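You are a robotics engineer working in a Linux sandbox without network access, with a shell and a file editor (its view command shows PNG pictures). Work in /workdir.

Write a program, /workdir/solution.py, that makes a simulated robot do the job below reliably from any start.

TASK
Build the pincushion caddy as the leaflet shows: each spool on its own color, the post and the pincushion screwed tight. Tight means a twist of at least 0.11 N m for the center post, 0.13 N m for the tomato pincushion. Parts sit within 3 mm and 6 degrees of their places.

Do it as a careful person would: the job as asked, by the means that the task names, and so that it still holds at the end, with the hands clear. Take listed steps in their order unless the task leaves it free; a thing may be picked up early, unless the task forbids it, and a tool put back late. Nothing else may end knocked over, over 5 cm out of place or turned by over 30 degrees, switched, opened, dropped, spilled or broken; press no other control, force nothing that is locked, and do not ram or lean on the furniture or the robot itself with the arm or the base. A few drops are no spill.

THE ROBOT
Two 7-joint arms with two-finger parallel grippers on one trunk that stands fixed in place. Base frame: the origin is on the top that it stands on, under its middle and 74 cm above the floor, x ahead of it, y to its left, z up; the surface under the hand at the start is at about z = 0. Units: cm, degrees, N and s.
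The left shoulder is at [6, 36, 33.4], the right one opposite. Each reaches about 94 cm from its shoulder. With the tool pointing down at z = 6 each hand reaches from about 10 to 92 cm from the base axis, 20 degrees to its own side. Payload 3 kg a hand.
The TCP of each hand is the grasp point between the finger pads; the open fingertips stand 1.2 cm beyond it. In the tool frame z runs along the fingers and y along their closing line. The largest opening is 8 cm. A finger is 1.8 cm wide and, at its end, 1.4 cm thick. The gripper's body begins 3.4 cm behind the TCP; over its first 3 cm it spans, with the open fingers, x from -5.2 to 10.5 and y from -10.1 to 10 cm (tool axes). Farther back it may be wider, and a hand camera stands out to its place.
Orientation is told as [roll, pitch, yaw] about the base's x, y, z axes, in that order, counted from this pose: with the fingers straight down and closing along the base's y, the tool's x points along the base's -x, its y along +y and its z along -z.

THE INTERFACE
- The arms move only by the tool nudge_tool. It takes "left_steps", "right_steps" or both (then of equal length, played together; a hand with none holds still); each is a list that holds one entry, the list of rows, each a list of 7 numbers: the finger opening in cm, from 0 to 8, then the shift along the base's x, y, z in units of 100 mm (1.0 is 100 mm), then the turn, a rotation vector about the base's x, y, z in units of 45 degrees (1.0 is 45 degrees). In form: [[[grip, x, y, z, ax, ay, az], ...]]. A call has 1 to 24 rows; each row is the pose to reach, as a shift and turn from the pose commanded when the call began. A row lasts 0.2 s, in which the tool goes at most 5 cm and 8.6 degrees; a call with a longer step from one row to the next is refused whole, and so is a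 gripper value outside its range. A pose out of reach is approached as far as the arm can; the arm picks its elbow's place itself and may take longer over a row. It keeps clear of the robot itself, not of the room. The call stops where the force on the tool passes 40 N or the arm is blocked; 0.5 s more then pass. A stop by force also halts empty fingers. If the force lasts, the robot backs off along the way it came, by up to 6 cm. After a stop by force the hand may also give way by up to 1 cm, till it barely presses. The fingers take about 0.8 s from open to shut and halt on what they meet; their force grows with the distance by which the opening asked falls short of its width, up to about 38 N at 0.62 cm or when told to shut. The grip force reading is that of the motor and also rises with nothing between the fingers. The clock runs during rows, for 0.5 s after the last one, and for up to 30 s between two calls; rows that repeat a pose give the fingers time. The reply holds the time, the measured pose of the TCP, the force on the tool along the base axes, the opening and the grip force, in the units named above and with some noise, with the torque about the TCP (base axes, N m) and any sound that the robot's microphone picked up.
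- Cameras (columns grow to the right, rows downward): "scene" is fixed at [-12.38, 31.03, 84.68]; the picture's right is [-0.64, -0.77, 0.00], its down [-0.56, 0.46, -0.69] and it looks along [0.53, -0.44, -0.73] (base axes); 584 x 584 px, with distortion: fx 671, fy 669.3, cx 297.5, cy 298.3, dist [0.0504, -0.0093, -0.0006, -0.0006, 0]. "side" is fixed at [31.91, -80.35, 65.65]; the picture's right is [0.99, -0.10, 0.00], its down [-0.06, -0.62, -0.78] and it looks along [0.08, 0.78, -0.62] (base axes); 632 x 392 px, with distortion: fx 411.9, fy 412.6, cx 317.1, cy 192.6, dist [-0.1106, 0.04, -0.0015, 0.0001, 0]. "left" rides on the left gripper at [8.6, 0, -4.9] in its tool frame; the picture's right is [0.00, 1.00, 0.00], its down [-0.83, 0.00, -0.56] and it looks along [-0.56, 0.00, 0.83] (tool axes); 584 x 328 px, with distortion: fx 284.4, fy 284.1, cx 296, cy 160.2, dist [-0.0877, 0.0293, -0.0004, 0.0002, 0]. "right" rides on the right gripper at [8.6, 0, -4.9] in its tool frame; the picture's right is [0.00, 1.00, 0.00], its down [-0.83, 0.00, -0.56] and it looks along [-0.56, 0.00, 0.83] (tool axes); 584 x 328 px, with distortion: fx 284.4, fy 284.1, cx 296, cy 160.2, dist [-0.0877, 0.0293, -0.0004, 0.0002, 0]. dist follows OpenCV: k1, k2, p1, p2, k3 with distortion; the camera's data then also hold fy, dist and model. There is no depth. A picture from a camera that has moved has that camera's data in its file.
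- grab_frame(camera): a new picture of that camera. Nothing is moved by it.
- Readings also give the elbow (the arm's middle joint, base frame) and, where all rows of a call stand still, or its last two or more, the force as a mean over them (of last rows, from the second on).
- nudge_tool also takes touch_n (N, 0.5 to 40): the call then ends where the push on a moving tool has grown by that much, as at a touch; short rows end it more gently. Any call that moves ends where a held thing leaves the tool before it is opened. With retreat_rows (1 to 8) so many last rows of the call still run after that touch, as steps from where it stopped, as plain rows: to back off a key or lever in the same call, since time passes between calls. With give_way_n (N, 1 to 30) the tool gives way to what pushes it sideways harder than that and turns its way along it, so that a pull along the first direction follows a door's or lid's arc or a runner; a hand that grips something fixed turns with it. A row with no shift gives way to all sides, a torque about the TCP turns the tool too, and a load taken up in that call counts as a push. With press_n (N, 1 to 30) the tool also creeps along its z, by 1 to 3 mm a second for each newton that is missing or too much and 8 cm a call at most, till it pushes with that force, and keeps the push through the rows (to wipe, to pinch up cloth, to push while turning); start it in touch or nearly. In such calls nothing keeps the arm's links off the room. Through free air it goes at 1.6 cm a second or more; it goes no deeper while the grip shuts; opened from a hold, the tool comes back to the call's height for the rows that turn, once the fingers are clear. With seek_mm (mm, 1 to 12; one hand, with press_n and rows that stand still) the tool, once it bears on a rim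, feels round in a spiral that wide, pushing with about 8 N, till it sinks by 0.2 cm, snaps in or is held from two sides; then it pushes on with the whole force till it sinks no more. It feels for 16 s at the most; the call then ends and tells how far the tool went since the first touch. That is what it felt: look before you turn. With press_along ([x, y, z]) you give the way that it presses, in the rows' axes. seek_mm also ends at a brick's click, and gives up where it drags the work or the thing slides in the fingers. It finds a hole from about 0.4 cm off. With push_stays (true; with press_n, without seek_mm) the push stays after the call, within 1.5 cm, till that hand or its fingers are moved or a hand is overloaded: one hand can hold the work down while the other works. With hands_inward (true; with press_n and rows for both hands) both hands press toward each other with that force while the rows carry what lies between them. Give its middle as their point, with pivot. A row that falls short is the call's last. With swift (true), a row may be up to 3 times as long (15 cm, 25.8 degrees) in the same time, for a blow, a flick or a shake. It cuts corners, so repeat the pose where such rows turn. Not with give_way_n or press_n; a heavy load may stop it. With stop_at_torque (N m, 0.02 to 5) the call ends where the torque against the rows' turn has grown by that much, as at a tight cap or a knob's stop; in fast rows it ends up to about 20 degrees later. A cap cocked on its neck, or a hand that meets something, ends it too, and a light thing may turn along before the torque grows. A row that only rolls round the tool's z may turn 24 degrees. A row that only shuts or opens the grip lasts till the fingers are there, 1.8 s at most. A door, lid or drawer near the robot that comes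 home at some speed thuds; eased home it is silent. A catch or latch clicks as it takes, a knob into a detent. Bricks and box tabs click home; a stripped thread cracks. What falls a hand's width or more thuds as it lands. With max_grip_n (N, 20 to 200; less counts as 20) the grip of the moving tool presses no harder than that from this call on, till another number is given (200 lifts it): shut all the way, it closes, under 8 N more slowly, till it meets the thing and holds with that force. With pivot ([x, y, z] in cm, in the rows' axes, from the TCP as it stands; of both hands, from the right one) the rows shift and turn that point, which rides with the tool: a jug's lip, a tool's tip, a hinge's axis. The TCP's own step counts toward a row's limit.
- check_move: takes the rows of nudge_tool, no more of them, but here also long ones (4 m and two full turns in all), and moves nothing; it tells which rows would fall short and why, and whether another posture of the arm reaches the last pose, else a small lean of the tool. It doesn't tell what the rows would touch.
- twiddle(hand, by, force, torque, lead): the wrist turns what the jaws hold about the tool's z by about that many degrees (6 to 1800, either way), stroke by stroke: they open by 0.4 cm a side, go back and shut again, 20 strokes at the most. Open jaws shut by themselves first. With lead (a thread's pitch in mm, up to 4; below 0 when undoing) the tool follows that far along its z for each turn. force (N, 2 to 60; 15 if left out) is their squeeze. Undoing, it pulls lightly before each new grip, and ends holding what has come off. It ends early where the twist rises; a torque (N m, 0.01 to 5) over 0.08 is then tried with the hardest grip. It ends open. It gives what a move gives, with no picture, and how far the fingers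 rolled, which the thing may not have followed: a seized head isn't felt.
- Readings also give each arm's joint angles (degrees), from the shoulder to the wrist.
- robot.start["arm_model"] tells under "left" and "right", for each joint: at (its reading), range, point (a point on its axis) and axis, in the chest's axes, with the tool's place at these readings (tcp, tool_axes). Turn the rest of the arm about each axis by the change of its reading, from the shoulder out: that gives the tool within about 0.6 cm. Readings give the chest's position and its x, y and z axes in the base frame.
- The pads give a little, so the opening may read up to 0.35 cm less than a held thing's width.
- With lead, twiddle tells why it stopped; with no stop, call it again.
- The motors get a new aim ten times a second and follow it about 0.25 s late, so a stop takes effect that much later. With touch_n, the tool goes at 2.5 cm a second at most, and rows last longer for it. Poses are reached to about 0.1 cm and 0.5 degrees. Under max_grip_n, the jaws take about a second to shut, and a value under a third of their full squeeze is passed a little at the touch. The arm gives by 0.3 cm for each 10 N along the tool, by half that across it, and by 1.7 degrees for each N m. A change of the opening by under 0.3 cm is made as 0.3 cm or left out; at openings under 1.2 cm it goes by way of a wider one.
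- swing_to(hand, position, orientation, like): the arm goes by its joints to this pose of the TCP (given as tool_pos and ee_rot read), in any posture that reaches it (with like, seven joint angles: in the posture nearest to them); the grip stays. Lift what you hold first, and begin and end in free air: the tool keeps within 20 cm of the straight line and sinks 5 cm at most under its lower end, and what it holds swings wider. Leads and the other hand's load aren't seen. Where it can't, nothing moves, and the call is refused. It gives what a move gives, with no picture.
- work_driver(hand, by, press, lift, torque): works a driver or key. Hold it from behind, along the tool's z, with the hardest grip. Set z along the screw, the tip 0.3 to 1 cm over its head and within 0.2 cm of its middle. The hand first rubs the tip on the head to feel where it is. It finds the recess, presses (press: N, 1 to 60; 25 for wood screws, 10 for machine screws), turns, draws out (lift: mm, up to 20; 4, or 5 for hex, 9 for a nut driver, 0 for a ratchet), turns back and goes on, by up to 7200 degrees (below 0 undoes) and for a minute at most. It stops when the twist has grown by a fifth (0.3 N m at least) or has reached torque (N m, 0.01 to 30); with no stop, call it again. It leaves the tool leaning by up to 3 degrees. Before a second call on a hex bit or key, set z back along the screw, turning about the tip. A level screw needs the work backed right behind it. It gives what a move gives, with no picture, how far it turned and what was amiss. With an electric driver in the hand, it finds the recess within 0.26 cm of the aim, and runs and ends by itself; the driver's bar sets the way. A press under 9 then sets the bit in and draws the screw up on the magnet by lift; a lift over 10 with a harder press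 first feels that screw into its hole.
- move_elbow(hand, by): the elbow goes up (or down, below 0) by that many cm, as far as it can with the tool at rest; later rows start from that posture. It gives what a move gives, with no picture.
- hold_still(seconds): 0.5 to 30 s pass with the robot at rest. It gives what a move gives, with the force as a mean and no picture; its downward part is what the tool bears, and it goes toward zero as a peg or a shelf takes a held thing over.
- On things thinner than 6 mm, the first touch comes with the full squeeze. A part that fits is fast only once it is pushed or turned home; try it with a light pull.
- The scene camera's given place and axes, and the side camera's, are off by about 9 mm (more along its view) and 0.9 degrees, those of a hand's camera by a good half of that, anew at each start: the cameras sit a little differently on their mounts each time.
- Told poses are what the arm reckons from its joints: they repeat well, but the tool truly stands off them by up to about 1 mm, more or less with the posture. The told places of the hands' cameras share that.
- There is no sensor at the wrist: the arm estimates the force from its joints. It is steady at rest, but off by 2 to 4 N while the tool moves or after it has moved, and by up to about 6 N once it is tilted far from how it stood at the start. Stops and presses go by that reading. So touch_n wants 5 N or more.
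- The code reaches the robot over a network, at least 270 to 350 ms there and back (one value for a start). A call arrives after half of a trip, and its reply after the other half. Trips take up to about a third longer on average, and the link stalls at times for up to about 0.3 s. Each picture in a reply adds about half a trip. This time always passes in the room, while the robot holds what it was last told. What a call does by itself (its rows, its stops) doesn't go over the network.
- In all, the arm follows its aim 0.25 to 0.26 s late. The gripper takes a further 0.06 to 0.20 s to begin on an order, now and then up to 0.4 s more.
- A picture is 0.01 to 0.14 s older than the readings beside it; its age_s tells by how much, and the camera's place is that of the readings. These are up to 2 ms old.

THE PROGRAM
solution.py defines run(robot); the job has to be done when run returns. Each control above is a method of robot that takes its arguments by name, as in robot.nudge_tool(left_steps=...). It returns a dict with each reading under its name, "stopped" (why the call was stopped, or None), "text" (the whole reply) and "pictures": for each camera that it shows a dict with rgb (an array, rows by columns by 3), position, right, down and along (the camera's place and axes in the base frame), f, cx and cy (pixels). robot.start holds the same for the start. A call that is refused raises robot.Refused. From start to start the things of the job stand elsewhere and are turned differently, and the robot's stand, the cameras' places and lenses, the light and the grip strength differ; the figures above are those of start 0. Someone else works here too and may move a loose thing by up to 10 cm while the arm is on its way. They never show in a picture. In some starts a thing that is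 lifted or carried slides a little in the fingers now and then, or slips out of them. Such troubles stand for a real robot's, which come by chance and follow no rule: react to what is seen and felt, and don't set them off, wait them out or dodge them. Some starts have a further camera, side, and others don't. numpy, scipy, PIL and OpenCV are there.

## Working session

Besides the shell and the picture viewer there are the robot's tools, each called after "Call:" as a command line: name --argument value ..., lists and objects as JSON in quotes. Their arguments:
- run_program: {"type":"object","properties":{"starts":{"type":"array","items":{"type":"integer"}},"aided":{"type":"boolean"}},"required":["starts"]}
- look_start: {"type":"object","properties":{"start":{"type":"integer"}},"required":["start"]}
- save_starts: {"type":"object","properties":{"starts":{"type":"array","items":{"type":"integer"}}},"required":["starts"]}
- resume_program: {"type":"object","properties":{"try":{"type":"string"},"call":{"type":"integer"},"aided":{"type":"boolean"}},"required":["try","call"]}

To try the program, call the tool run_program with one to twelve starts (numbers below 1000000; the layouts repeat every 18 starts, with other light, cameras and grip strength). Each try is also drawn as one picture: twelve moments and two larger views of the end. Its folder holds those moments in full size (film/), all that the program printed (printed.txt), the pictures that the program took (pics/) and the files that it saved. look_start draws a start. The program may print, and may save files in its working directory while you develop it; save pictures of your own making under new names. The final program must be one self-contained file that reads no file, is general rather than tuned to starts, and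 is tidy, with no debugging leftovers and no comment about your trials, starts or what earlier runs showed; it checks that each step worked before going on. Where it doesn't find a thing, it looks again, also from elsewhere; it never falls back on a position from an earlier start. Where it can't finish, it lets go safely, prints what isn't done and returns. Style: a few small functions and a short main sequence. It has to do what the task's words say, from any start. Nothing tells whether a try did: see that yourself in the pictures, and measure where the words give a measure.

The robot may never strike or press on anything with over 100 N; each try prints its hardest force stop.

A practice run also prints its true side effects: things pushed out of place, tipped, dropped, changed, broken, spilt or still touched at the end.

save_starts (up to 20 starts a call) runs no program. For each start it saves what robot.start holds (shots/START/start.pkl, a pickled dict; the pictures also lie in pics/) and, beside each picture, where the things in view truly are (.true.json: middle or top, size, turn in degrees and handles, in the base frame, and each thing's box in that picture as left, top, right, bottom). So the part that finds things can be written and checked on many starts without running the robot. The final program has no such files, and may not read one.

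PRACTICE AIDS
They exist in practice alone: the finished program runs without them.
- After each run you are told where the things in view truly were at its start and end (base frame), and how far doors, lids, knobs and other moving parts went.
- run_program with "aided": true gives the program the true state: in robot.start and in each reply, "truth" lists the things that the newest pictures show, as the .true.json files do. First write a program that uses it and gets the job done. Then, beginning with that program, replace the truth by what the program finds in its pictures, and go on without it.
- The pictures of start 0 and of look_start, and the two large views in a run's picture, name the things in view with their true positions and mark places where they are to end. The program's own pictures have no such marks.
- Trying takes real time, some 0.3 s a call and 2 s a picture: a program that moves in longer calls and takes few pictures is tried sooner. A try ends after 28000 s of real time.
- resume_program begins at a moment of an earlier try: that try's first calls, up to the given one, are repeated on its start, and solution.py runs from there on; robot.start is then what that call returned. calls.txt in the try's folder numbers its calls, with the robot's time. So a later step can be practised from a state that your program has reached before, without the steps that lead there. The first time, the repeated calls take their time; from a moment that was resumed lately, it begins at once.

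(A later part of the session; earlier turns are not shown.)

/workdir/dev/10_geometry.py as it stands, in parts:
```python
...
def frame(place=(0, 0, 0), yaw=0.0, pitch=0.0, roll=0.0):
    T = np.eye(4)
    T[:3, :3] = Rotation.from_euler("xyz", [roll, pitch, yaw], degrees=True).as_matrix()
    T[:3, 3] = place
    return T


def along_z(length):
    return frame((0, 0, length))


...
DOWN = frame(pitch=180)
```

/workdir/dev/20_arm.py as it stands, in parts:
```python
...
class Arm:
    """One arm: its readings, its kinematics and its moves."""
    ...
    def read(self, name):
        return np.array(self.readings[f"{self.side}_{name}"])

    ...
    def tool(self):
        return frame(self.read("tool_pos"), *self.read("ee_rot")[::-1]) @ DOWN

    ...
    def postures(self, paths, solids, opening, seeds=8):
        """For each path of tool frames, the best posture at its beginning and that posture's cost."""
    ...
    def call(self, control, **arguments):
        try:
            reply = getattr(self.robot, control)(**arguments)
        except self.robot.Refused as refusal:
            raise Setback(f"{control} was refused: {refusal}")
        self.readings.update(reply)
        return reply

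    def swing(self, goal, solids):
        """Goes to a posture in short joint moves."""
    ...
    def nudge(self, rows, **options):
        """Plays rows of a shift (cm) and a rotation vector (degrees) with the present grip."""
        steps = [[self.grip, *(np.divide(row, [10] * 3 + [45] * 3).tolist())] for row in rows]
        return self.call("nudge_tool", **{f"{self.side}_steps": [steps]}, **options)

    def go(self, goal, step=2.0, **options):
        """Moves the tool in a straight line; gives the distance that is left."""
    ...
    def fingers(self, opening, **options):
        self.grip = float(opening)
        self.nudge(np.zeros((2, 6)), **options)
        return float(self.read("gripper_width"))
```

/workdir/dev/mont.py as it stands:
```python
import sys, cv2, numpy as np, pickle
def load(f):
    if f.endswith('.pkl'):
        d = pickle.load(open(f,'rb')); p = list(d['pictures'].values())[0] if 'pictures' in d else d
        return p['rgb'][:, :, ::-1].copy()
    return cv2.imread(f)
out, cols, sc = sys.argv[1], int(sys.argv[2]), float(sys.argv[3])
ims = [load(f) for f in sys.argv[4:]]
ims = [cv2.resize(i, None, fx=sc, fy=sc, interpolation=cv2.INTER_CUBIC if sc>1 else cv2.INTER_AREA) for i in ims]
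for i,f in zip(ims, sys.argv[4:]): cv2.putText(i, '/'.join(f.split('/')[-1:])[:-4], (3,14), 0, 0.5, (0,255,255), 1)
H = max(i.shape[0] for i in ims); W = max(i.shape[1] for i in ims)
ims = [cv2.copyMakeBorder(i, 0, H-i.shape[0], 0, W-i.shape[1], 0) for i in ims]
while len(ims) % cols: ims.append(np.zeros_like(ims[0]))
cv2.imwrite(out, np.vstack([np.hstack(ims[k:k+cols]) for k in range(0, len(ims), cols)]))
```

View /workdir/start0/pics/000_scene.png

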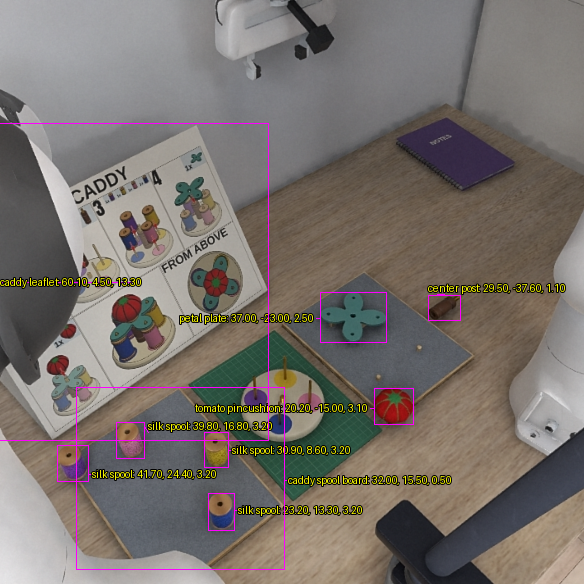

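```bash
cd /workdir; ls runs/004_start13 runs/004_start13/pics | head -80; python3 - <<'E'
import pickle,json,glob
log=pickle.load(open('runs/004_start13/log.pkl','rb'))
print([e['tag'] for e in log])
for t in log[2]['truth']: print(t)
import numpy as np
for s in range(18):
    d={}
    for f in glob.glob(f'shots/{s}/pics/*.true.json'):
        for t in json.load(open(f))['things']:
            d[(t['name'],tuple(t['centre']))]=t
    print(s,' | '.join(f"{t['name'].split()[-1][:4]} {t['centre'][0]:.0f},{t['centre'][1]:.0f},{t['centre'][2]:.1f}"+(f" t{t['tilt']}" if t['tilt']>5 else '') for k,t in sorted(d.items()) if 'board' not in t['name'] and 'cup' not in t['name'] and 'note' not in t['name']))
E
```

```text
runs/004_start13:
calls.txt
film
film.png
log.pkl
pics
printed.txt
solution.py

runs/004_start13/pics:
000_left.json
000_left.png
000_right.json
000_right.png
000_scene.json
000_scene.png
000_side.json
000_side.png
009_scene.json
009_scene.png
010_side.json
010_side.png
013_left.json
013_left.png
017_left.json
017_left.png
021_left.json
021_left.png
026_left.json
026_left.png
032_left.json
032_left.png
037_left.json
037_left.png
041_left.json
041_left.png
044_left.json
044_left.png
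048_left.json
048_left.png
054_left.json
054_left.png
055_scene.json
055_scene.png
056_side.json
056_side.png
061_left.json
061_left.png
062_scene.json
062_scene.png
063_side.json
063_side.png
070_left.json
070_left.png
074_left.json
074_left.png
078_left.json
078_left.png
084_left.json
084_left.png
088_left.json
088_left.png
093_left.json
093_left.png
096_left.json
096_left.png
100_left.json
100_left.png
106_left.json
106_left.png
108_left.json
108_left.png
112_left.json
112_left.png
115_left.json
115_left.png
123_right.json
123_right.png
126_right.json
126_right.png
['park', 'park', 'over', 'base', 'base', 'base', 'base', 'base', 'base', 'base', 'base', 'base', 'arm', 'arm', 'base', 'arm', 'arm', 'base', 'spoolup', 'spoolup', 'spoolup', 'spoolup', 'spoolup', 'spoolly', 'spoolly', 'spoolly', 'tomato', 'tomato', 'tomato', 'over', 'base', 'base', 'base', 'base', 'base', 'base', 'base', 'base', 'base', 'arm', 'arm', 'base', 'arm', 'arm', 'base', 'plate', 'plate', 'plate', 'plate', 'plate', 'post', 'post', 'post', 'post']
{'name': 'silk spool', 'centre': [41.3, 24.1, 3.2], 'size': [3.0, 2.9, 4.3], 'yaw': -111.0, 'tilt': 0, 'foot_top_z': [1.0, 5.3]}
{'name': 'silk spool', 'centre': [26.8, 8.0, 1.7], 'size': [3.0, 2.9, 4.3], 'yaw': -180.0, 'tilt': 90, 'foot_top_z': [-0.1, 3.6]}
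{'name': 'silk spool', 'centre': [42.5, 16.7, 3.2], 'size': [3.0, 2.9, 4.3], 'yaw': -50.0, 'tilt': 0, 'foot_top_z': [1.0, 5.3]}
{'name': 'silk spool', 'centre': [28.4, 28.7, 3.2], 'size': [3.0, 2.9, 4.3], 'yaw': 44.0, 'tilt': 0, 'foot_top_z': [1.0, 5.3]}
{'name': 'petal plate', 'centre': [36.8, -20.0, 2.5], 'size': [8.3, 8.3, 0.5], 'yaw': -91.0, 'tilt': 0, 'foot_top_z': [2.2, 2.7]}
{'name': 'center post', 'centre': [34.3, -12.6, 4.2], 'size': [2.2, 2.2, 6.4], 'yaw': -179.0, 'tilt': 0, 'foot_top_z': [1.0, 7.4]}
{'name': 'tomato pincushion', 'centre': [21.0, -22.6, 3.1], 'size': [5.5, 5.5, 4.2], 'yaw': -102.0, 'tilt': 0, 'foot_top_z': [1.0, 5.3]}
{'name': 'caddy spool board', 'centre': [32.0, 20.5, 0.5], 'size': [19.0, 25.0, 1.0], 'yaw': -90.0, 'tilt': 0, 'foot_top_z': [0.0, 1.0]}
{'name': 'caddy base', 'centre': [32.0, 1.0, 3.8], 'size': [12.4, 12.4, 7.0], 'yaw': -90.0, 'tilt': 0, 'foot_top_z': [0.3, 7.3]}
{'name': 'caddy cutting mat', 'centre': [32.0, 1.0, 0.2], 'size': [17.0, 25.0, 0.3], 'yaw': -90.0, 'tilt': 0, 'foot_top_z': [0.0, 0.3]}
0 leaf 60,4,13.3 | post 30,-38,1.1 t91 | plat 37,-23,2.5 | spoo 23,13,3.2 | spoo 31,9,3.2 | spoo 40,17,3.2 | spoo 42,24,3.2 | pinc 20,-15,3.1
1 leaf 55,-8,13.3 | post 18,-27,2.1 t91 | plat 32,-23,2.5 | spoo 18,10,3.2 | spoo 19,17,3.2 | spoo 27,16,3.2 | spoo 38,28,1.4 t90 | pinc 17,-24,3.1
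2 base 27,6,3.8 | mat 27,6,0.2 | leaf 53,10,13.3 | post 35,-20,4.2 | plat 32,-13,2.5 | spoo 11,20,1.4 t90 | spoo 20,21,3.2 | spoo 33,24,3.2 | spoo 36,31,3.2 | pinc 16,-14,3.1
3 base 22,1,3.8 | mat 22,1,0.2 | leaf 51,3,13.3 | post 18,-16,4.2 | plat 27,-18,2.5 | spoo 16,30,3.2 | spoo 22,20,3.2 | spoo 33,12,3.2 | spoo 34,18,3.2 | pinc 11,-22,3.1
4 base 32,-4,3.8 | mat 32,-4,0.2 | leaf 58,5,13.3 | post 39,-33,4.2 | plat 37,-24,2.5 | spoo 16,27,1.4 t90 | spoo 22,9,3.2 | spoo 25,18,3.2 | spoo 44,22,3.2 | pinc 22,-28,3.1
5 base 27,11,3.8 | mat 27,11,0.2 | leaf 54,13,13.3 | post 28,-17,4.2 | plat 32,-8,2.5 | spoo 15,25,3.2 | spoo 18,18,1.7 t90 | spoo 34,22,3.2 | spoo 36,38,3.2 | pinc 21,-17,3.1
6 base 27,6,3.8 | mat 27,6,0.2 | leaf 54,9,13.3 | post 35,-4,4.2 | plat 32,-13,2.5 | spoo 17,24,3.2 | spoo 20,38,1.4 t90 | spoo 37,13,1.7 t90 | spoo 38,32,3.2 | pinc 13,-6,2.3 t52
7 base 32,1,3.8 | mat 32,1,0.2 | leaf 60,-1,13.3 | post 44,-7,1.4 t90 | plat 37,-20,2.5 | spoo 21,26,3.2 | spoo 24,13,3.2 | spoo 37,21,3.2 | spoo 43,27,3.2 | pinc 26,-27,3.1
8 base 32,6,3.8 | mat 32,6,0.2 | leaf 61,8,13.3 | post 30,-24,4.2 | plat 37,-16,2.5 | spoo 24,21,3.2 | spoo 36,38,1.4 t90 | spoo 40,22,3.2 | spoo 44,13,1.7 t90 | pinc 22,-20,3.1
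9 base 32,-4,3.8 | mat 32,-4,0.2 | leaf 59,-5,13.3 | post 22,-15,4.2 | plat 37,-23,2.5 | spoo 24,22,3.2 | spoo 26,7,3.2 | spoo 32,20,3.2 | spoo 39,19,3.2 | pinc 22,-24,3.1
10 base 32,-4,3.8 | mat 32,-4,0.2 | leaf 59,-8,13.3 | post 15,-24,1.1 t90 | plat 37,-23,2.5 | spoo 16,5,1.4 t90 | spoo 17,24,1.4 t90 | spoo 31,23,3.2 | spoo 43,23,3.2 | pinc 21,-12,2.4 t43
11 leaf 50,4,13.3 | post 38,-24,1.1 t90 | plat 27,-18,2.5 | spoo 19,34,1.4 t90 | spoo 25,28,3.2 | spoo 33,19,3.2 | spoo 34,29,3.2 | pinc 12,-18,3.1
12 base 32,-4,3.8 | mat 32,-4,0.2 | leaf 60,-10,13.3 | post 20,-16,4.2 | plat 37,-23,2.5 | spoo 21,20,3.2 | spoo 22,29,1.4 t90 | spoo 32,20,3.2 | spoo 44,12,3.2 | pinc 24,-23,3.1
13 base 32,1,3.8 | mat 32,1,0.2 | leaf 59,-6,13.3 | post 34,-13,4.2 | plat 37,-20,2.5 | spoo 27,8,1.7 t90 | spoo 28,29,3.2 | spoo 41,24,3.2 | spoo 42,17,3.2 | pinc 21,-23,3.1
14 base 32,6,3.8 | mat 32,6,0.2 | leaf 58,1,13.3 | post 39,0,1.4 t90 | plat 37,-13,2.5 | spoo 23,21,3.2 | spoo 31,39,1.4 t90 | spoo 42,21,3.2 | spoo 42,38,1.4 t90 | pinc 17,-19,2.3 t50
15 base 32,-4,3.8 | mat 32,-4,0.2 | leaf 60,-6,13.3 | post 14,-20,1.1 t90 | plat 37,-23,2.5 | spoo 21,5,1.7 t82 | spoo 22,20,3.2 | spoo 29,9,3.2 | spoo 41,13,3.2 | pinc 35,-33,3.1
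16 leaf 55,-4,13.3 | post 17,-16,4.2 | plat 32,-18,2.5 | spoo 22,8,1.7 t90 | spoo 22,28,3.2 | spoo 37,20,3.2 | spoo 42,26,1.4 t90 | pinc 27,-27,3.1
17 leaf 60,5,13.3 | post 40,-6,4.2 | plat 37,-13,2.5 | spoo 16,28,1.4 t90 | spoo 25,17,3.2 | spoo 31,28,3.2 | spoo 43,34,3.2 | pinc 28,-22,3.1
```

```bash
cd /workdir; cat > dev/exp_common.py <<'E'

import pickle
np.set_printoptions(suppress=True, precision=2, linewidth=170)
CAM = frame((8.6, 0, -4.9)); CAM[:3, :3] = np.array([[0, 1, 0], [-0.827, 0, -0.5623], [-0.5623, 0, 0.827]]).T
def view(target, dist, yaw, lean, spin=0):
    cam = frame(target, yaw) @ frame(pitch=-lean) @ along_z(dist) @ frame(yaw=90+spin) @ frame(roll=180)
    return cam @ inv(CAM)
def truth_solids(truth):
    out = []
    for t in truth:
        if 'leaflet' in t['name']:
            out.append((frame(t['centre'], t['yaw'] + 90, 35) @ frame((10, 0, 0)), (10, 21, 16.3)))
            out.append((frame((t['centre'][0] + 22, 0, 50)), (10, 200, 100)))
    return out
def say(a, tag, r=None):
    print(tag, a.read('tool_pos'), a.read('ee_rot'), 'F', a.read('contact_force'), 'T', a.read('ft_torque'), 'w', a.read('gripper_width'), a.read('grip_force'), (r or {}).get('stopped') or '')
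def extra(r):
    print('   ', {k: v for k, v in r.items() if not k.startswith(('left_', 'right_', 'chest')) and k not in ('text', 'pictures', 'truth')})
    print('    TEXT', ' / '.join(l for l in r['text'].splitlines() if not l.startswith(('left_', 'right_', 'chest', 'time_s')))[:600])
E
cat > dev/exp2.py <<'E'

def run(robot):
    rd = dict(robot.start); arms = [Arm(robot, s, rd) for s in ('left', 'right')]
    L, R = arms; L.other, R.other = R, L
    truth = robot.start['truth']; solids = truth_solids(truth); T = {t['name']: t for t in truth}
    high = solids + [(frame((28, 0, 3)), (20, 45, 4.5))]
    for a in arms: a.go(frame((0, 0, 42 - a.tool[2, 3])) @ a.tool, 3)
    L.swing(np.radians([-30, -35, 0, 140, 0, 75, -45]), high)
    a = R
    p = np.array(T['center post']['centre']); base = np.array([32, -4, 1.7])
    g = frame((p[0], p[1], 1 + 4.4)) @ DOWN
    q, c = a.postures(np.array([[frame((0, 0, 10)) @ g, g]]), solids, 4, 16)
    a.fingers(4.5); a.swing(q[0], high); a.go(frame((0, 0, 10)) @ g); a.go(g); say(a, 'at')
    print(a.fingers(0, max_grip_n=20)); say(a, 'gripped')
    a.go(frame((0, 0, 9)) @ g); robot.grab_frame(camera='right')
    h = frame(base + (0, 0, 4.4 + 1.6)) @ DOWN
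    a.go(frame((0, 0, 6)) @ h); a.go(h); a.call('hold_still', seconds=0.5); say(a, 'hover')
    r = robot.grab_frame(camera='right'); print([t for t in r['truth'] if 'post' in t['name'] or 'base' in t['name']])
    r = a.nudge([(0, 0, -0.1 * k, 0, 0, 0) for k in range(1, 21)], touch_n=6); say(a, 'touch', r); extra(r)
    r = robot.grab_frame(camera='right'); print([t for t in r['truth'] if 'post' in t['name'] or 'base' in t['name']])
    for k in range(8):
        r = a.nudge([(0, 0, 0, 0, 0, -10 * k) for k in range(1, 10)], press_n=5, stop_at_torque=0.1); say(a, 'turn', r); extra(r)
        r2 = robot.grab_frame(camera='right'); print([(t['centre'], t['yaw'], t['tilt']) for t in r2['truth'] if 'post' in t['name'] or 'base' in t['name']])
        if r['stopped']: break
        a.fingers(3.2); a.nudge([(0, 0, 0, 0, 0, 15 * k) for k in range(1, 7)]); a.fingers(0)
    a.fingers(4.5)
    a.go(frame((0, 0, 8)) @ a.tool)
    r = robot.grab_frame(camera='right')
E
cat dev/10_geometry.py dev/20_arm.py dev/exp_common.py dev/exp2.py > solution.py
```

```text
(no output)
```

Call:
run_program --starts '[9]' --aided true

```text
start 9: the program ran to its end; ended at 38 s after 23 calls; force stops 0; side effects: none; picture: runs/005_start9/film.png
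truly, at the start (base frame, cm): silk spool middle [32.5, 20.2, 3.2], turned 16.0 degrees; silk spool middle [24.1, 22.3, 3.2], turned -119.0 degrees; silk spool middle [25.9, 7.1, 3.2], turned -161.0 degrees; silk spool middle [39.3, 18.8, 3.2], turned 44.0 degrees; petal plate middle [37.4, -23.1, 2.5], turned -90.0 degrees; center post middle [21.7, -15.4, 4.2], turned -101.0 degrees; tomato pincushion middle [21.7, -23.6, 3.1], turned 145.0 degrees; caddy leaflet middle [59.4, -5.1, 13.3], turned -87.0 degrees; caddy parts board middle [32.4, -23.6, 1.1], turned -90.0 degrees; caddy base middle [32.0, -4.0, 3.8], turned -90.0 degrees; caddy cutting mat middle [32.0, -4.0, 0.2], turned -90.0 degrees; caddy spool board middle [32.1, 16.2, 0.5], turned -92.0 degrees
truly, at the end (base frame, cm): silk spool middle [32.5, 20.2, 3.2], turned 16.0 degrees; silk spool middle [24.1, 22.3, 3.2], turned -119.0 degrees; silk spool middle [25.9, 7.1, 3.2], turned -161.0 degrees; silk spool middle [39.3, 18.8, 3.2], turned 44.0 degrees; petal plate middle [37.4, -23.1, 2.5], turned -90.0 degrees; center post middle [27.7, -4.1, 2.8], turned -101.0 degrees; tomato pincushion middle [21.7, -23.6, 3.1], turned 145.0 degrees; caddy base middle [32.0, -4.0, 3.8], turned -90.0 degrees; caddy cutting mat middle [32.0, -4.0, 0.2], turned -90.0 degrees; caddy parts board middle [32.4, -23.6, 1.1], turned -90.0 degrees; caddy spool board middle [32.1, 16.2, 0.5], turned -92.0 degrees; caddy leaflet middle [59.4, -5.1, 13.3], turned -87.0 degrees
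 0.3  0.1] F [-0.6  0.8  1.6] T [0.08 0.04 0.08] w 4.49 0.1 
2.11
gripped [ 21.7  -15.48   5.34] [-0.1  0.3  0.1] F [-0.8  0.6  1.8] T [0.13 0.01 0.08] w 2.11 18.7 
hover [32.01 -4.07  7.75] [-0.2  0.2 -0.3] F [ 0.9 -1.7  0.6] T [0.35 0.08 0.01] w 2.11 19.1 
[{'name': 'center post', 'centre': [32.1, -3.9, 7.1], 'size': [2.2, 2.2, 6.4], 'yaw': -103.0, 'tilt': 14, 'foot_top_z': [3.6, 10.5]}, {'name': 'caddy base', 'centre': [32.0, -4.0, 3.8], 'size': [12.4, 12.4, 7.0], 'yaw': -90.0, 'tilt': 0, 'foot_top_z': [0.3, 7.3]}]
touch [32.04 -4.01  6.94] [-0.2  0.1 -0.3] F [1.4 0.  1.3] T [ 0.17  0.17 -0.08] w 2.11 19.3 stopped in row 11 (right hand): the force on the tool changed by as much as was asked; the commanded pose now lies on the row's line, as far along as the tool got
    {'stopped': "stopped in row 11 (right hand): the force on the tool changed by as much as was asked; the commanded pose now lies on the row's line, as far along as the tool got", 'time_s': 32.4, "right joints allow a turn about the tool's z of": [0.0, -250.0], 'stopped in row 11 (right hand)': "the force on the tool changed by as much as was asked; the commanded pose now lies on the row's line, as far along as the tool got"}
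    TEXT right joints allow a turn about the tool's z of: [0.0, -250.0] / stopped in row 11 (right hand): the force on the tool changed by as much as was asked; the commanded pose now lies on the row's line, as far along as the tool got
[{'name': 'center post', 'centre': [32.1, -3.9, 6.2], 'size': [2.2, 2.2, 6.4], 'yaw': -103.0, 'tilt': 14, 'foot_top_z': [2.8, 9.7]}, {'name': 'caddy base', 'centre': [32.0, -4.0, 3.8], 'size': [12.4, 12.4, 7.0], 'yaw': -90.0, 'tilt': 0, 'foot_top_z': [0.3, 7.3]}]
turn [32.06 -4.01  6.93] [ -0.2   0.  -10.5] F [-1.3 -0.1  1.7] T [ 0.14 -0.03  0.03] w 2.11 18.7 stopped in row 3 (right hand): the torque grew by the amount asked; the commanded pose is now the measured one
    {'stopped': 'stopped in row 3 (right hand): the torque grew by the amount asked; the commanded pose is now the measured one', 'time_s': 34.1, "right joints allow a turn about the tool's z of": [0.0, -260.0], 'stopped in row 3 (right hand)': 'the torque grew by the amount asked; the commanded pose is now the measured one'}
    TEXT right joints allow a turn about the tool's z of: [0.0, -260.0] / stopped in row 3 (right hand): the torque grew by the amount asked; the commanded pose is now the measured one
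[([32.1, -3.9, 6.2], -113.0, 14), ([32.0, -4.0, 3.8], -90.0, 0)]
```

```bash
cd /workdir; cat runs/005_start9/printed.txt | head -20; cat runs/005_start9/calls.txt | cut -c1-220; ls runs/005_start9/pics; python3 dev/mont.py view/a.png 2 1.3 runs/005_start9/pics/0{14,18,20,23}_right.png
```

```text
at [ 21.7  -15.47   5.35] [-0.1  0.3  0.1] F [-0.6  0.8  1.6] T [0.08 0.04 0.08] w 4.49 0.1 
2.11
gripped [ 21.7  -15.48   5.34] [-0.1  0.3  0.1] F [-0.8  0.6  1.8] T [0.13 0.01 0.08] w 2.11 18.7 
hover [32.01 -4.07  7.75] [-0.2  0.2 -0.3] F [ 0.9 -1.7  0.6] T [0.35 0.08 0.01] w 2.11 19.1 
[{'name': 'center post', 'centre': [32.1, -3.9, 7.1], 'size': [2.2, 2.2, 6.4], 'yaw': -103.0, 'tilt': 14, 'foot_top_z': [3.6, 10.5]}, {'name': 'caddy base', 'centre': [32.0, -4.0, 3.8], 'size': [12.4, 12.4, 7.0], 'yaw': -90.0, 'tilt': 0, 'foot_top_z': [0.3, 7.3]}]
touch [32.04 -4.01  6.94] [-0.2  0.1 -0.3] F [1.4 0.  1.3] T [ 0.17  0.17 -0.08] w 2.11 19.3 stopped in row 11 (right hand): the force on the tool changed by as much as was asked; the commanded pose now lies on the row's line, as far along as the tool got
    {'stopped': "stopped in row 11 (right hand): the force on the tool changed by as much as was asked; the commanded pose now lies on the row's line, as far along as the tool got", 'time_s': 32.4, "right joints allow a turn about the tool's z of": [0.0, -250.0], 'stopped in row 11 (right hand)': "the force on the tool changed by as much as was asked; the commanded pose now lies on the row's line, as far along as the tool got"}
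    TEXT right joints allow a turn about the tool's z of: [0.0, -250.0] / stopped in row 11 (right hand): the force on the tool changed by as much as was asked; the commanded pose now lies on the row's line, as far along as the tool got
[{'name': 'center post', 'centre': [32.1, -3.9, 6.2], 'size': [2.2, 2.2, 6.4], 'yaw': -103.0, 'tilt': 14, 'foot_top_z': [2.8, 9.7]}, {'name': 'caddy base', 'centre': [32.0, -4.0, 3.8], 'size': [12.4, 12.4, 7.0], 'yaw': -90.0, 'tilt': 0, 'foot_top_z': [0.3, 7.3]}]
turn [32.06 -4.01  6.93] [ -0.2   0.  -10.5] F [-1.3 -0.1  1.7] T [ 0.14 -0.03  0.03] w 2.11 18.7 stopped in row 3 (right hand): the torque grew by the amount asked; the commanded pose is now the measured one
    {'stopped': 'stopped in row 3 (right hand): the torque grew by the amount asked; the commanded pose is now the measured one', 'time_s': 34.1, "right joints allow a turn about the tool's z of": [0.0, -260.0], 'stopped in row 3 (right hand)': 'the torque grew by the amount asked; the commanded pose is now the measured one'}
    TEXT right joints allow a turn about the tool's z of: [0.0, -260.0] / stopped in row 3 (right hand): the torque grew by the amount asked; the commanded pose is now the measured one
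[([32.1, -3.9, 6.2], -113.0, 14), ([32.0, -4.0, 3.8], -90.0, 0)]
1 2.0 s nudge_tool
2 4.0 s nudge_tool
3 6.8 s swing_to
4 9.4 s swing_to
5 11.0 s nudge_tool
6 12.9 s swing_to
7 14.7 s swing_to
8 16.9 s nudge_tool
9 18.8 s nudge_tool
10 20.8 s nudge_tool
11 22.6 s nudge_tool
12 22.9 s grab_frame
13 25.1 s nudge_tool
14 27.6 s nudge_tool
15 28.9 s hold_still
16 29.2 s grab_frame
17 32.4 s nudge_tool
18 32.7 s grab_frame
19 34.1 s nudge_tool
20 34.4 s grab_frame
21 36.0 s nudge_tool
22 37.8 s nudge_tool
23 38.1 s grab_frame
000_left.json
000_left.png
000_right.json
000_right.png
000_scene.json
000_scene.png
000_side.json
000_side.png
015_right.json
015_right.png
020_right.json
020_right.png
023_right.json
023_right.png
025_right.json
025_right.png
029_right.json
029_right.png[ WARN:0@0.009] global loadsave.cpp:275 findDecoder imread_('runs/005_start9/pics/014_right.png'): can't open/read file: check file path/integrity
[ WARN:0@0.010] global loadsave.cpp:275 findDecoder imread_('runs/005_start9/pics/018_right.png'): can't open/read file: check file path/integrity
Traceback (most recent call last):
  File "/workdir/dev/mont.py", line 9, in <module>
    ims = [cv2.resize(i, None, fx=sc, fy=sc, interpolation=cv2.INTER_CUBIC if sc>1 else cv2.INTER_AREA) for i in ims]
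           ~~~~~~~~~~^^^^^^^^^^^^^^^^^^^^^^^^^^^^^^^^^^^^^^^^^^^^^^^^^^^^^^^^^^^^^^^^^^^^^^^^^^^^^^^^^^
cv2.error: OpenCV(4.12.0) /io/opencv/modules/imgproc/src/resize.cpp:4208: error: (-215:Assertion failed) !ssize.empty() in function 'resize'
```

View /workdir/runs/005_start9/film.png

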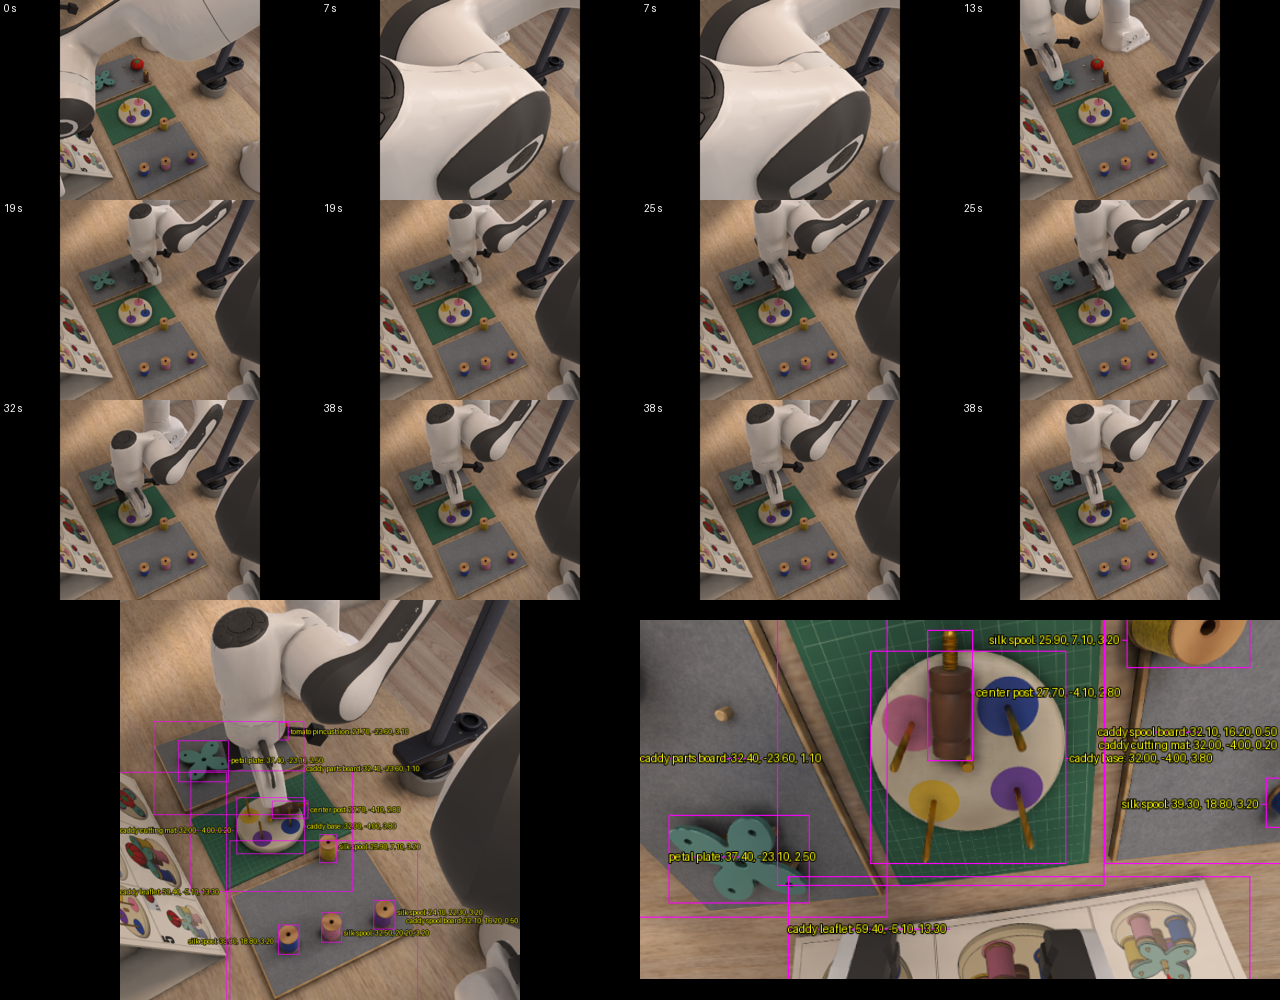

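```bash
cd /workdir; python3 dev/mont.py view/a.png 2 1.2 runs/005_start9/pics/0{15,20,23,25}_right.png; python3 - <<'E'
import pickle,numpy as np
s=pickle.load(open('/workdir/shots/9/start.pkl','rb'))
print(s['text'][:3000])
print(s['arm_model']['right']['range'])
E
```

```text
time_s: 0.0
left_tool_pos: [59.72, 17.84, 28.19]
left_ee_rot: [0.0, 0.0, 0.0]
left_contact_force: [0.0, 0.0, 0.0]
left_ft_torque: [0.0, 0.0, 0.0]
left_gripper_width: 8.0
left_grip_force: 0.1
left_joint angles: [12.5, 6.3, 6.4, 118.4, -0.8, 55.4, 19.3]
left_elbow: [17.09, 32.6, 63.91]
right_tool_pos: [48.64, -27.59, 25.9]
right_ee_rot: [-0.1, 0.0, 0.3]
right_contact_force: [0.0, 0.0, 0.0]
right_ft_torque: [0.0, 0.0, 0.0]
right_gripper_width: 8.0
right_grip_force: 0.1
right_joint angles: [4.8, -13.8, 6.4, 145.5, 1.9, 48.3, 9.5]
right_elbow: [6.3, -35.01, 66.01]
chest position: [-0.01, 0.02, 33.4]
chest axes: [[1.0, 0.0004, 0.0], [-0.0004, 1.0, 0.0], [0.0, 0.0, 1.0]]
[[-164.0, 164.0], [-99.0, 99.0], [-164.0, 164.0], [6.0, 174.0], [-164.0, 164.0], [-33.0, 179.0], [-209.0, 119.0]]
```

View /workdir/view/a.png

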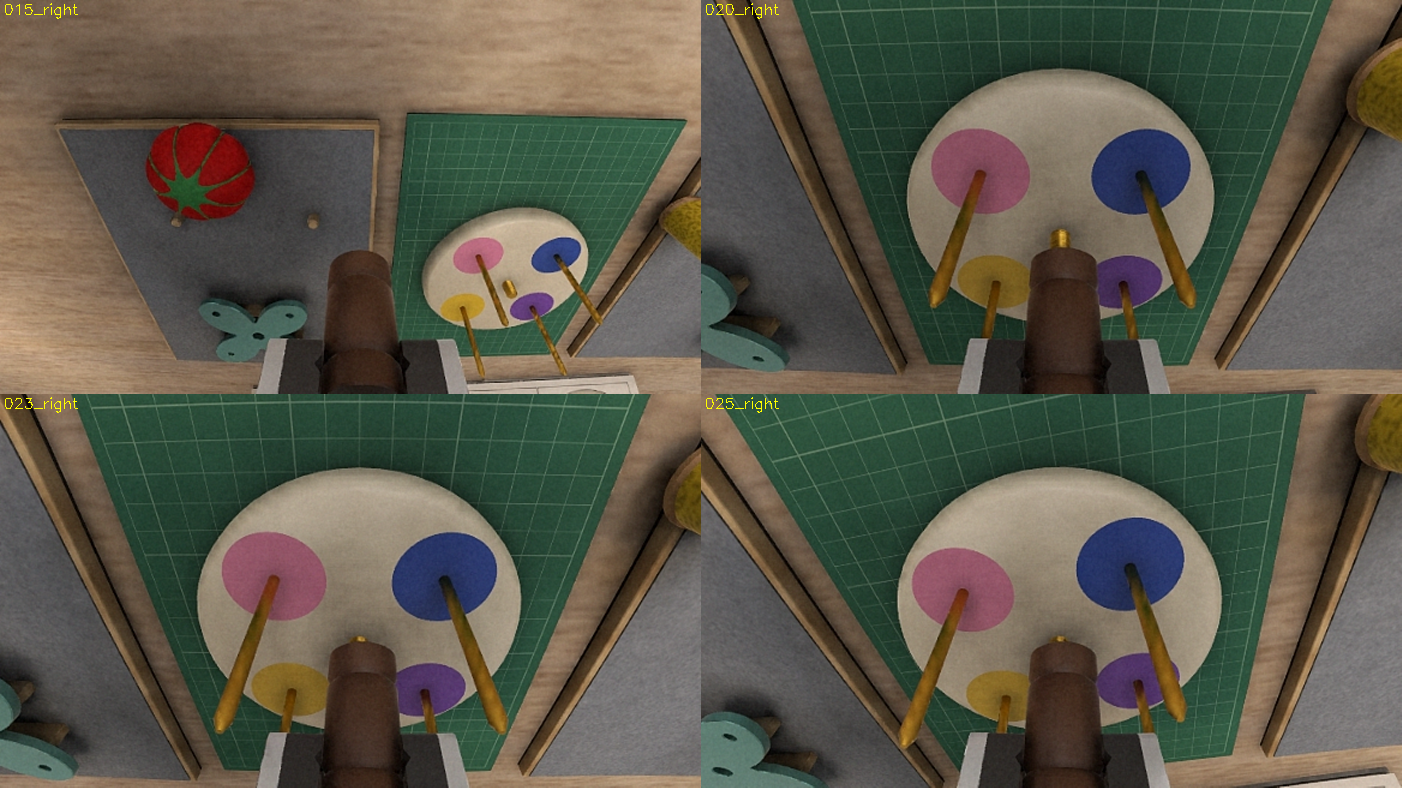

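```bash
cd /workdir; cat > dev/exp2.py <<'E'

def run(robot):
    rd = dict(robot.start); arms = [Arm(robot, s, rd) for s in ('left', 'right')]
    L, R = arms; L.other, R.other = R, L
    truth = robot.start['truth']; solids = truth_solids(truth); T = {t['name']: t for t in truth}
    high = solids + [(frame((28, 0, 3)), (20, 45, 4.5))]
    for a in arms: a.go(frame((0, 0, 42 - a.tool[2, 3])) @ a.tool, 3)
    L.swing(np.radians([-30, -35, 0, 140, 0, 75, -45]), high)
    a = R
    def tr(*names):
        r = robot.grab_frame(camera='right'); out = {t['name']: t for t in r['truth']}
        print('   truth', [(t['centre'], t['yaw'], t['tilt']) for t in r['truth'] if any(n in t['name'] for n in names or ('post', 'base'))]); return out
    p = np.array(T['center post']['centre']); base = np.array(T['caddy base']['centre'][:2] + [1.7])
    g = frame((p[0], p[1], 1 + 4.4)) @ DOWN
    q, c = a.postures(np.array([[frame((0, 0, 10)) @ g, g]]), solids, 4, 16)
    a.fingers(4.5); a.swing(q[0], high); a.go(frame((0, 0, 10)) @ g); tr(); a.go(g); say(a, 'at')
    print(a.fingers(0, max_grip_n=20)); say(a, 'gripped'); tr()
    a.go(frame((0, 0, 9)) @ g); tr()
    h = frame(base + (0, 0, 4.4 + 1.6)) @ DOWN
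    a.go(frame((0, 0, 6)) @ h); a.go(h); a.call('hold_still', seconds=0.5); say(a, 'hover'); print(np.degrees(a.joints))
    tr()
    r = a.nudge([(0, 0, -0.1 * k, 0, 0, 0) for k in range(1, 21)], touch_n=6); say(a, 'touch', r); extra(r)
    tr()
    for k in range(8):
        r = a.nudge([(0, 0, 0, 0, 0, -10 * k) for k in range(1, 10)], press_n=5); say(a, 'turn', r)
        tr()
        if r['stopped']: break
        a.fingers(3.2); a.nudge([(0, 0, 0, 0, 0, 15 * k) for k in range(1, 7)]); tr(); a.fingers(0)
    a.fingers(4.5)
    a.go(frame((0, 0, 8)) @ a.tool)
    tr()
E
cat dev/10_geometry.py dev/20_arm.py dev/exp_common.py dev/exp2.py > solution.py
```

```text
(no output)
```

Call:
run_program --starts '[12]' --aided true

```text
start 12: the program ran to its end; ended at 105 s after 60 calls; force stops 2, the hardest at 40 N; side effects: none; picture: runs/006_start12/film.png
truly, at the start (base frame, cm): silk spool middle [21.8, 29.1, 1.4], turned 5.0 degrees; silk spool middle [20.6, 20.3, 3.2], turned 62.0 degrees; silk spool middle [31.8, 20.4, 3.2], turned -179.0 degrees; silk spool middle [43.6, 11.9, 3.2], turned 130.0 degrees; petal plate middle [37.2, -23.2, 2.5], turned -90.0 degrees; center post middle [20.4, -16.5, 4.2], turned 60.0 degrees; tomato pincushion middle [23.7, -22.8, 3.1], turned 150.0 degrees; caddy leaflet middle [60.4, -10.0, 13.3], turned -89.0 degrees; caddy parts board middle [32.2, -23.7, 1.1], turned -90.0 degrees; caddy base middle [32.0, -4.0, 3.8], turned -90.0 degrees; caddy cutting mat middle [32.0, -4.0, 0.2], turned -90.0 degrees; caddy spool board middle [32.0, 15.5, 0.5], turned -90.0 degrees
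truly, at the end (base frame, cm): silk spool middle [21.8, 29.1, 1.4], turned 5.0 degrees; silk spool middle [20.6, 20.3, 3.2], turned 62.0 degrees; silk spool middle [31.8, 20.4, 3.2], turned -179.0 degrees; silk spool middle [43.6, 11.9, 3.2], turned 130.0 degrees; petal plate middle [37.2, -23.2, 2.5], turned -90.0 degrees; center post middle [20.4, -16.5, 4.2], turned 60.0 degrees; tomato pincushion middle [23.7, -22.8, 3.1], turned 150.0 degrees; caddy base middle [31.9, -4.0, 3.8], turned -172.0 degrees; caddy cutting mat middle [32.0, -4.0, 0.2], turned -90.0 degrees; caddy spool board middle [32.0, 15.5, 0.5], turned -90.0 degrees; caddy parts board middle [32.2, -23.7, 1.1], turned -90.0 degrees; caddy leaflet middle [60.4, -10.0, 13.3], turned -89.0 degrees
-4.0, 3.8], -90.0, 0)]
   truth [([20.4, -16.5, 4.2], 60.0, 0), ([32.0, -4.0, 3.8], -90.0, 0)]
hover [31.95 -4.03  7.72] [ 0.1  0.1 -0.1] F [-1.1  0.3  1.2] T [-0.01 -0.12  0.15] w 0.0 20.3 
[-43.5 -50.2 105.8 146.6  76.7  49.6   0.6]
   truth [([20.4, -16.5, 4.2], 60.0, 0), ([32.0, -4.0, 3.8], -90.0, 0)]
touch [32.01 -4.02  5.75] [ 0.1  0.1 -0.1] F [ 1.6 -0.8  1.4] T [0.1  0.21 0.16] w 0.0 20.4 
    {'stopped': None, 'time_s': 30.5, "right joints allow a turn about the tool's z of": [0.0, -240.0]}
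    TEXT right joints allow a turn about the tool's z of: [0.0, -240.0]
   truth [([20.4, -16.5, 4.2], 60.0, 0), ([32.0, -4.0, 3.8], -90.0, 0)]
turn [32.01 -3.95  4.89] [ -0.1  -0.2 -90.4] F [0.1 0.  0.7] T [0.04 0.   0.12] w 0.0 20.7 
   truth [([20.4, -16.5, 4.2], 60.0, 0), ([32.0, -4.0, 3.8], -90.0, 0)]
   truth [([20.4, -16.5, 4.2], 60.0, 0), ([32.0, -4.0, 3.8], -28.0, 0)]
turn [31.95 -3.98  4.15] [ -0.1  -0.2 -90.4] F [-2.9 -0.4  5.6] T [ 0.11 -0.03  0.17] w 0.0 13.8 
   truth [([20.4, -16.5, 4.2], 60.0, 0), ([32.0, -4.0, 3.8], -27.0, 0)]
   truth [([20.4, -16.5, 4.2], 60.0, 0), ([32.0, -3.9, 3.8], 63.0, 0)]
turn [32.01 -4.01  3.92] [ -0.2   0.  -90.3] F [-1.8 -0.9  4. ] T [0.12 0.19 0.15] w 0.74 16.1 
   truth [([20.4, -16.5, 4.2], 60.0, 0), ([32.0, -3.9, 3.8], 56.0, 0)]
   truth [([20.4, -16.5, 4.2], 60.0, 0), ([31.9, -4.0, 3.8], 144.0, 0)]
turn [31.97 -4.    3.91] [ -0.1   0.  -90.1] F [-4.9 -0.4  4.6] T [-0.18 -0.31  0.3 ] w 0.72 15.8 
   truth [([20.4, -16.5, 4.2], 60.0, 0), ([32.0, -3.9, 3.8], 128.0, 0)]
   truth [([20.4, -16.5, 4.2], 60.0, 0), ([31.9, -4.0, 3.8], -142.0, 0)]
turn [31.95 -3.97  3.85] [  0.3  -0.1 -89.5] F [-0.6 -1.7  4.3] T [ 0.04 -0.04  0.41] w 0.72 15.7 
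   truth [([20.4, -16.5, 4.2], 60.0, 0), ([32.0, -3.9, 3.8], -158.0, 0)]
   truth [([20.4, -16.5, 4.2], 60.0, 0), ([32.0, -4.0, 3.8], -118.0, 0)]
turn [31.96 -3.93  3.89] [  0.1   0.2 -89.6] F [-4.8  0.1  6.8] T [-0.22 -0.09  0.27] w 0.72 15.4 
   truth [([20.4, -16.5, 4.2], 60.0, 0), ([32.0, -3.9, 3.8], -157.0, 0)]
   truth [([20.4, -16.5, 4.2], 60.0, 0), ([32.0, -3.9, 3.8], -157.0, 0)]
turn [31.89 -3.96  3.91] [   0.     0.  -106.8] F [0.  0.6 0.3] T [0.03 0.08 0.09] w 0.72 15.4 stopped in row 8 (right hand): the force on the tool passed its limit at 40 N (the readings are from after the stop); the commanded pose is now the measured one
   truth [([20.4, -16.5, 4.2], 60.0, 0), ([31.9, -4.0, 3.8], -172.0, 0)]
   truth [([20.4, -16.5, 4.2], 60.0, 0), ([31.9, -4.0, 3.8], -172.0, 0)]
```

```bash
cd /workdir; cat runs/006*/printed.txt | cut -c1-260
```

```text
   truth [([20.4, -16.5, 4.2], 60.0, 0), ([32.0, -4.0, 3.8], -90.0, 0)]
at [ 21.37 -14.37  12.95] [ 1.5 -0.3  0.3] F [-0.5 -1.6  0.3] T [ 0.16 -0.02  0.17] w 4.51 0.0 
0.0
gripped [ 21.37 -14.37  12.94] [ 1.5 -0.3  0.3] F [-0.6 -1.6  0.5] T [ 0.16 -0.03  0.17] w 0.0 20.5 
   truth [([20.4, -16.5, 4.2], 60.0, 0), ([32.0, -4.0, 3.8], -90.0, 0)]
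   truth [([20.4, -16.5, 4.2], 60.0, 0), ([32.0, -4.0, 3.8], -90.0, 0)]
hover [31.95 -4.03  7.72] [ 0.1  0.1 -0.1] F [-1.1  0.3  1.2] T [-0.01 -0.12  0.15] w 0.0 20.3 
[-43.5 -50.2 105.8 146.6  76.7  49.6   0.6]
   truth [([20.4, -16.5, 4.2], 60.0, 0), ([32.0, -4.0, 3.8], -90.0, 0)]
touch [32.01 -4.02  5.75] [ 0.1  0.1 -0.1] F [ 1.6 -0.8  1.4] T [0.1  0.21 0.16] w 0.0 20.4 
    {'stopped': None, 'time_s': 30.5, "right joints allow a turn about the tool's z of": [0.0, -240.0]}
    TEXT right joints allow a turn about the tool's z of: [0.0, -240.0]
   truth [([20.4, -16.5, 4.2], 60.0, 0), ([32.0, -4.0, 3.8], -90.0, 0)]
turn [32.01 -3.95  4.89] [ -0.1  -0.2 -90.4] F [0.1 0.  0.7] T [0.04 0.   0.12] w 0.0 20.7 
   truth [([20.4, -16.5, 4.2], 60.0, 0), ([32.0, -4.0, 3.8], -90.0, 0)]
   truth [([20.4, -16.5, 4.2], 60.0, 0), ([32.0, -4.0, 3.8], -28.0, 0)]
turn [31.95 -3.98  4.15] [ -0.1  -0.2 -90.4] F [-2.9 -0.4  5.6] T [ 0.11 -0.03  0.17] w 0.0 13.8 
   truth [([20.4, -16.5, 4.2], 60.0, 0), ([32.0, -4.0, 3.8], -27.0, 0)]
   truth [([20.4, -16.5, 4.2], 60.0, 0), ([32.0, -3.9, 3.8], 63.0, 0)]
turn [32.01 -4.01  3.92] [ -0.2   0.  -90.3] F [-1.8 -0.9  4. ] T [0.12 0.19 0.15] w 0.74 16.1 
   truth [([20.4, -16.5, 4.2], 60.0, 0), ([32.0, -3.9, 3.8], 56.0, 0)]
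   truth [([20.4, -16.5, 4.2], 60.0, 0), ([31.9, -4.0, 3.8], 144.0, 0)]
turn [31.97 -4.    3.91] [ -0.1   0.  -90.1] F [-4.9 -0.4  4.6] T [-0.18 -0.31  0.3 ] w 0.72 15.8 
   truth [([20.4, -16.5, 4.2], 60.0, 0), ([32.0, -3.9, 3.8], 128.0, 0)]
   truth [([20.4, -16.5, 4.2], 60.0, 0), ([31.9, -4.0, 3.8], -142.0, 0)]
turn [31.95 -3.97  3.85] [  0.3  -0.1 -89.5] F [-0.6 -1.7  4.3] T [ 0.04 -0.04  0.41] w 0.72 15.7 
   truth [([20.4, -16.5, 4.2], 60.0, 0), ([32.0, -3.9, 3.8], -158.0, 0)]
   truth [([20.4, -16.5, 4.2], 60.0, 0), ([32.0, -4.0, 3.8], -118.0, 0)]
turn [31.96 -3.93  3.89] [  0.1   0.2 -89.6] F [-4.8  0.1  6.8] T [-0.22 -0.09  0.27] w 0.72 15.4 
   truth [([20.4, -16.5, 4.2], 60.0, 0), ([32.0, -3.9, 3.8], -157.0, 0)]
   truth [([20.4, -16.5, 4.2], 60.0, 0), ([32.0, -3.9, 3.8], -157.0, 0)]
turn [31.89 -3.96  3.91] [   0.     0.  -106.8] F [0.  0.6 0.3] T [0.03 0.08 0.09] w 0.72 15.4 stopped in row 8 (right hand): the force on the tool passed its limit at 40 N (the readings are from after the stop); the commanded pose is now the measured one
   truth [([20.4, -16.5, 4.2], 60.0, 0), ([31.9, -4.0, 3.8], -172.0, 0)]
   truth [([20.4, -16.5, 4.2], 60.0, 0), ([31.9, -4.0, 3.8], -172.0, 0)]
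```

```bash
cd /workdir; cat >> dev/exp_common.py <<'E'
class Rig:
    def __init__(s, robot):
        s.robot = robot; s.rd = dict(robot.start); s.L, s.R = [Arm(robot, x, s.rd) for x in ('left', 'right')]
        s.L.other, s.R.other = s.R, s.L; s.truth = {}
        s.note(robot.start.get('truth', []))
    def note(s, truth):
        for t in truth: s.truth[t['name']] = t
        if 'caddy leaflet' in s.truth:
            s.solids = truth_solids([s.truth['caddy leaflet']]); s.high = s.solids + [(frame((28, 0, 3)), (20, 45, 4.5))]
    def tr(s, a, *names):
        r = s.robot.grab_frame(camera=a.side); s.note(r['truth'])
        print('   truth', [(t['centre'], t['yaw'], t['tilt']) for t in r['truth'] if any(n in t['name'] for n in names or ('post', 'base'))]); return r['truth']
    def over(s, a, place, yaws=range(-180, 180, 15), opening=4.5, up=10):
        gs = [frame(place, y) @ DOWN for y in yaws]
        q, c = a.postures(np.array([[frame((0, 0, up)) @ g, g] for g in gs]), s.solids, opening, 8)
        k = c.argmin(); assert np.isfinite(c[k]); print('over', list(yaws)[k], np.degrees(q[k]).round(), c[k].round(2))
        a.swing(q[k], s.high); assert a.go(frame((0, 0, up)) @ gs[k]) < 0.3
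        return gs[k]
E
cat > dev/exp2.py <<'E'

def run(robot):
    s = Rig(robot); L, R = s.L, s.R; T = s.truth
    for a in (L, R): a.go(frame((0, 0, 42 - a.tool[2, 3])) @ a.tool, 3)
    L.swing(np.radians([-30, -35, 0, 140, 0, 75, -45]), s.high)
    a = R
    p = T['center post']['centre']; base = np.array(T['caddy base']['centre'][:2] + [1.7])
    a.fingers(4.5); g = s.over(a, (p[0], p[1], 1 + 4.5))
    s.tr(a); assert a.go(g) < 0.3; say(a, 'at')
    assert a.fingers(0, max_grip_n=20) > 2; say(a, 'gripped'); s.tr(a)
    a.go(frame((0, 0, 12)) @ g); s.tr(a)
    h = s.over(a, base + (0, 0, 4.5 + 1.6), opening=2.2, up=8)
    a.go(h); a.call('hold_still', seconds=0.5); say(a, 'hover'); print(np.degrees(a.joints))
    s.tr(a)
    r = a.nudge([(0, 0, -0.1 * k, 0, 0, 0) for k in range(1, 21)], touch_n=6); say(a, 'touch', r); extra(r)
    s.tr(a)
    for k in range(8):
        r = a.nudge([(0, 0, 0, 0, 0, -10 * k) for k in range(1, 10)], press_n=5); say(a, 'turn', r)
        s.tr(a)
        if r['stopped']: break
        a.fingers(2.9); a.nudge([(0, 0, 0, 0, 0, 15 * k) for k in range(1, 7)]); s.tr(a); a.fingers(0)
    a.fingers(3)
    a.go(frame((0, 0, 8)) @ a.tool)
    s.tr(a)
E
cat dev/10_geometry.py dev/20_arm.py dev/exp_common.py dev/exp2.py > solution.py
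```

```text
(no output)
```

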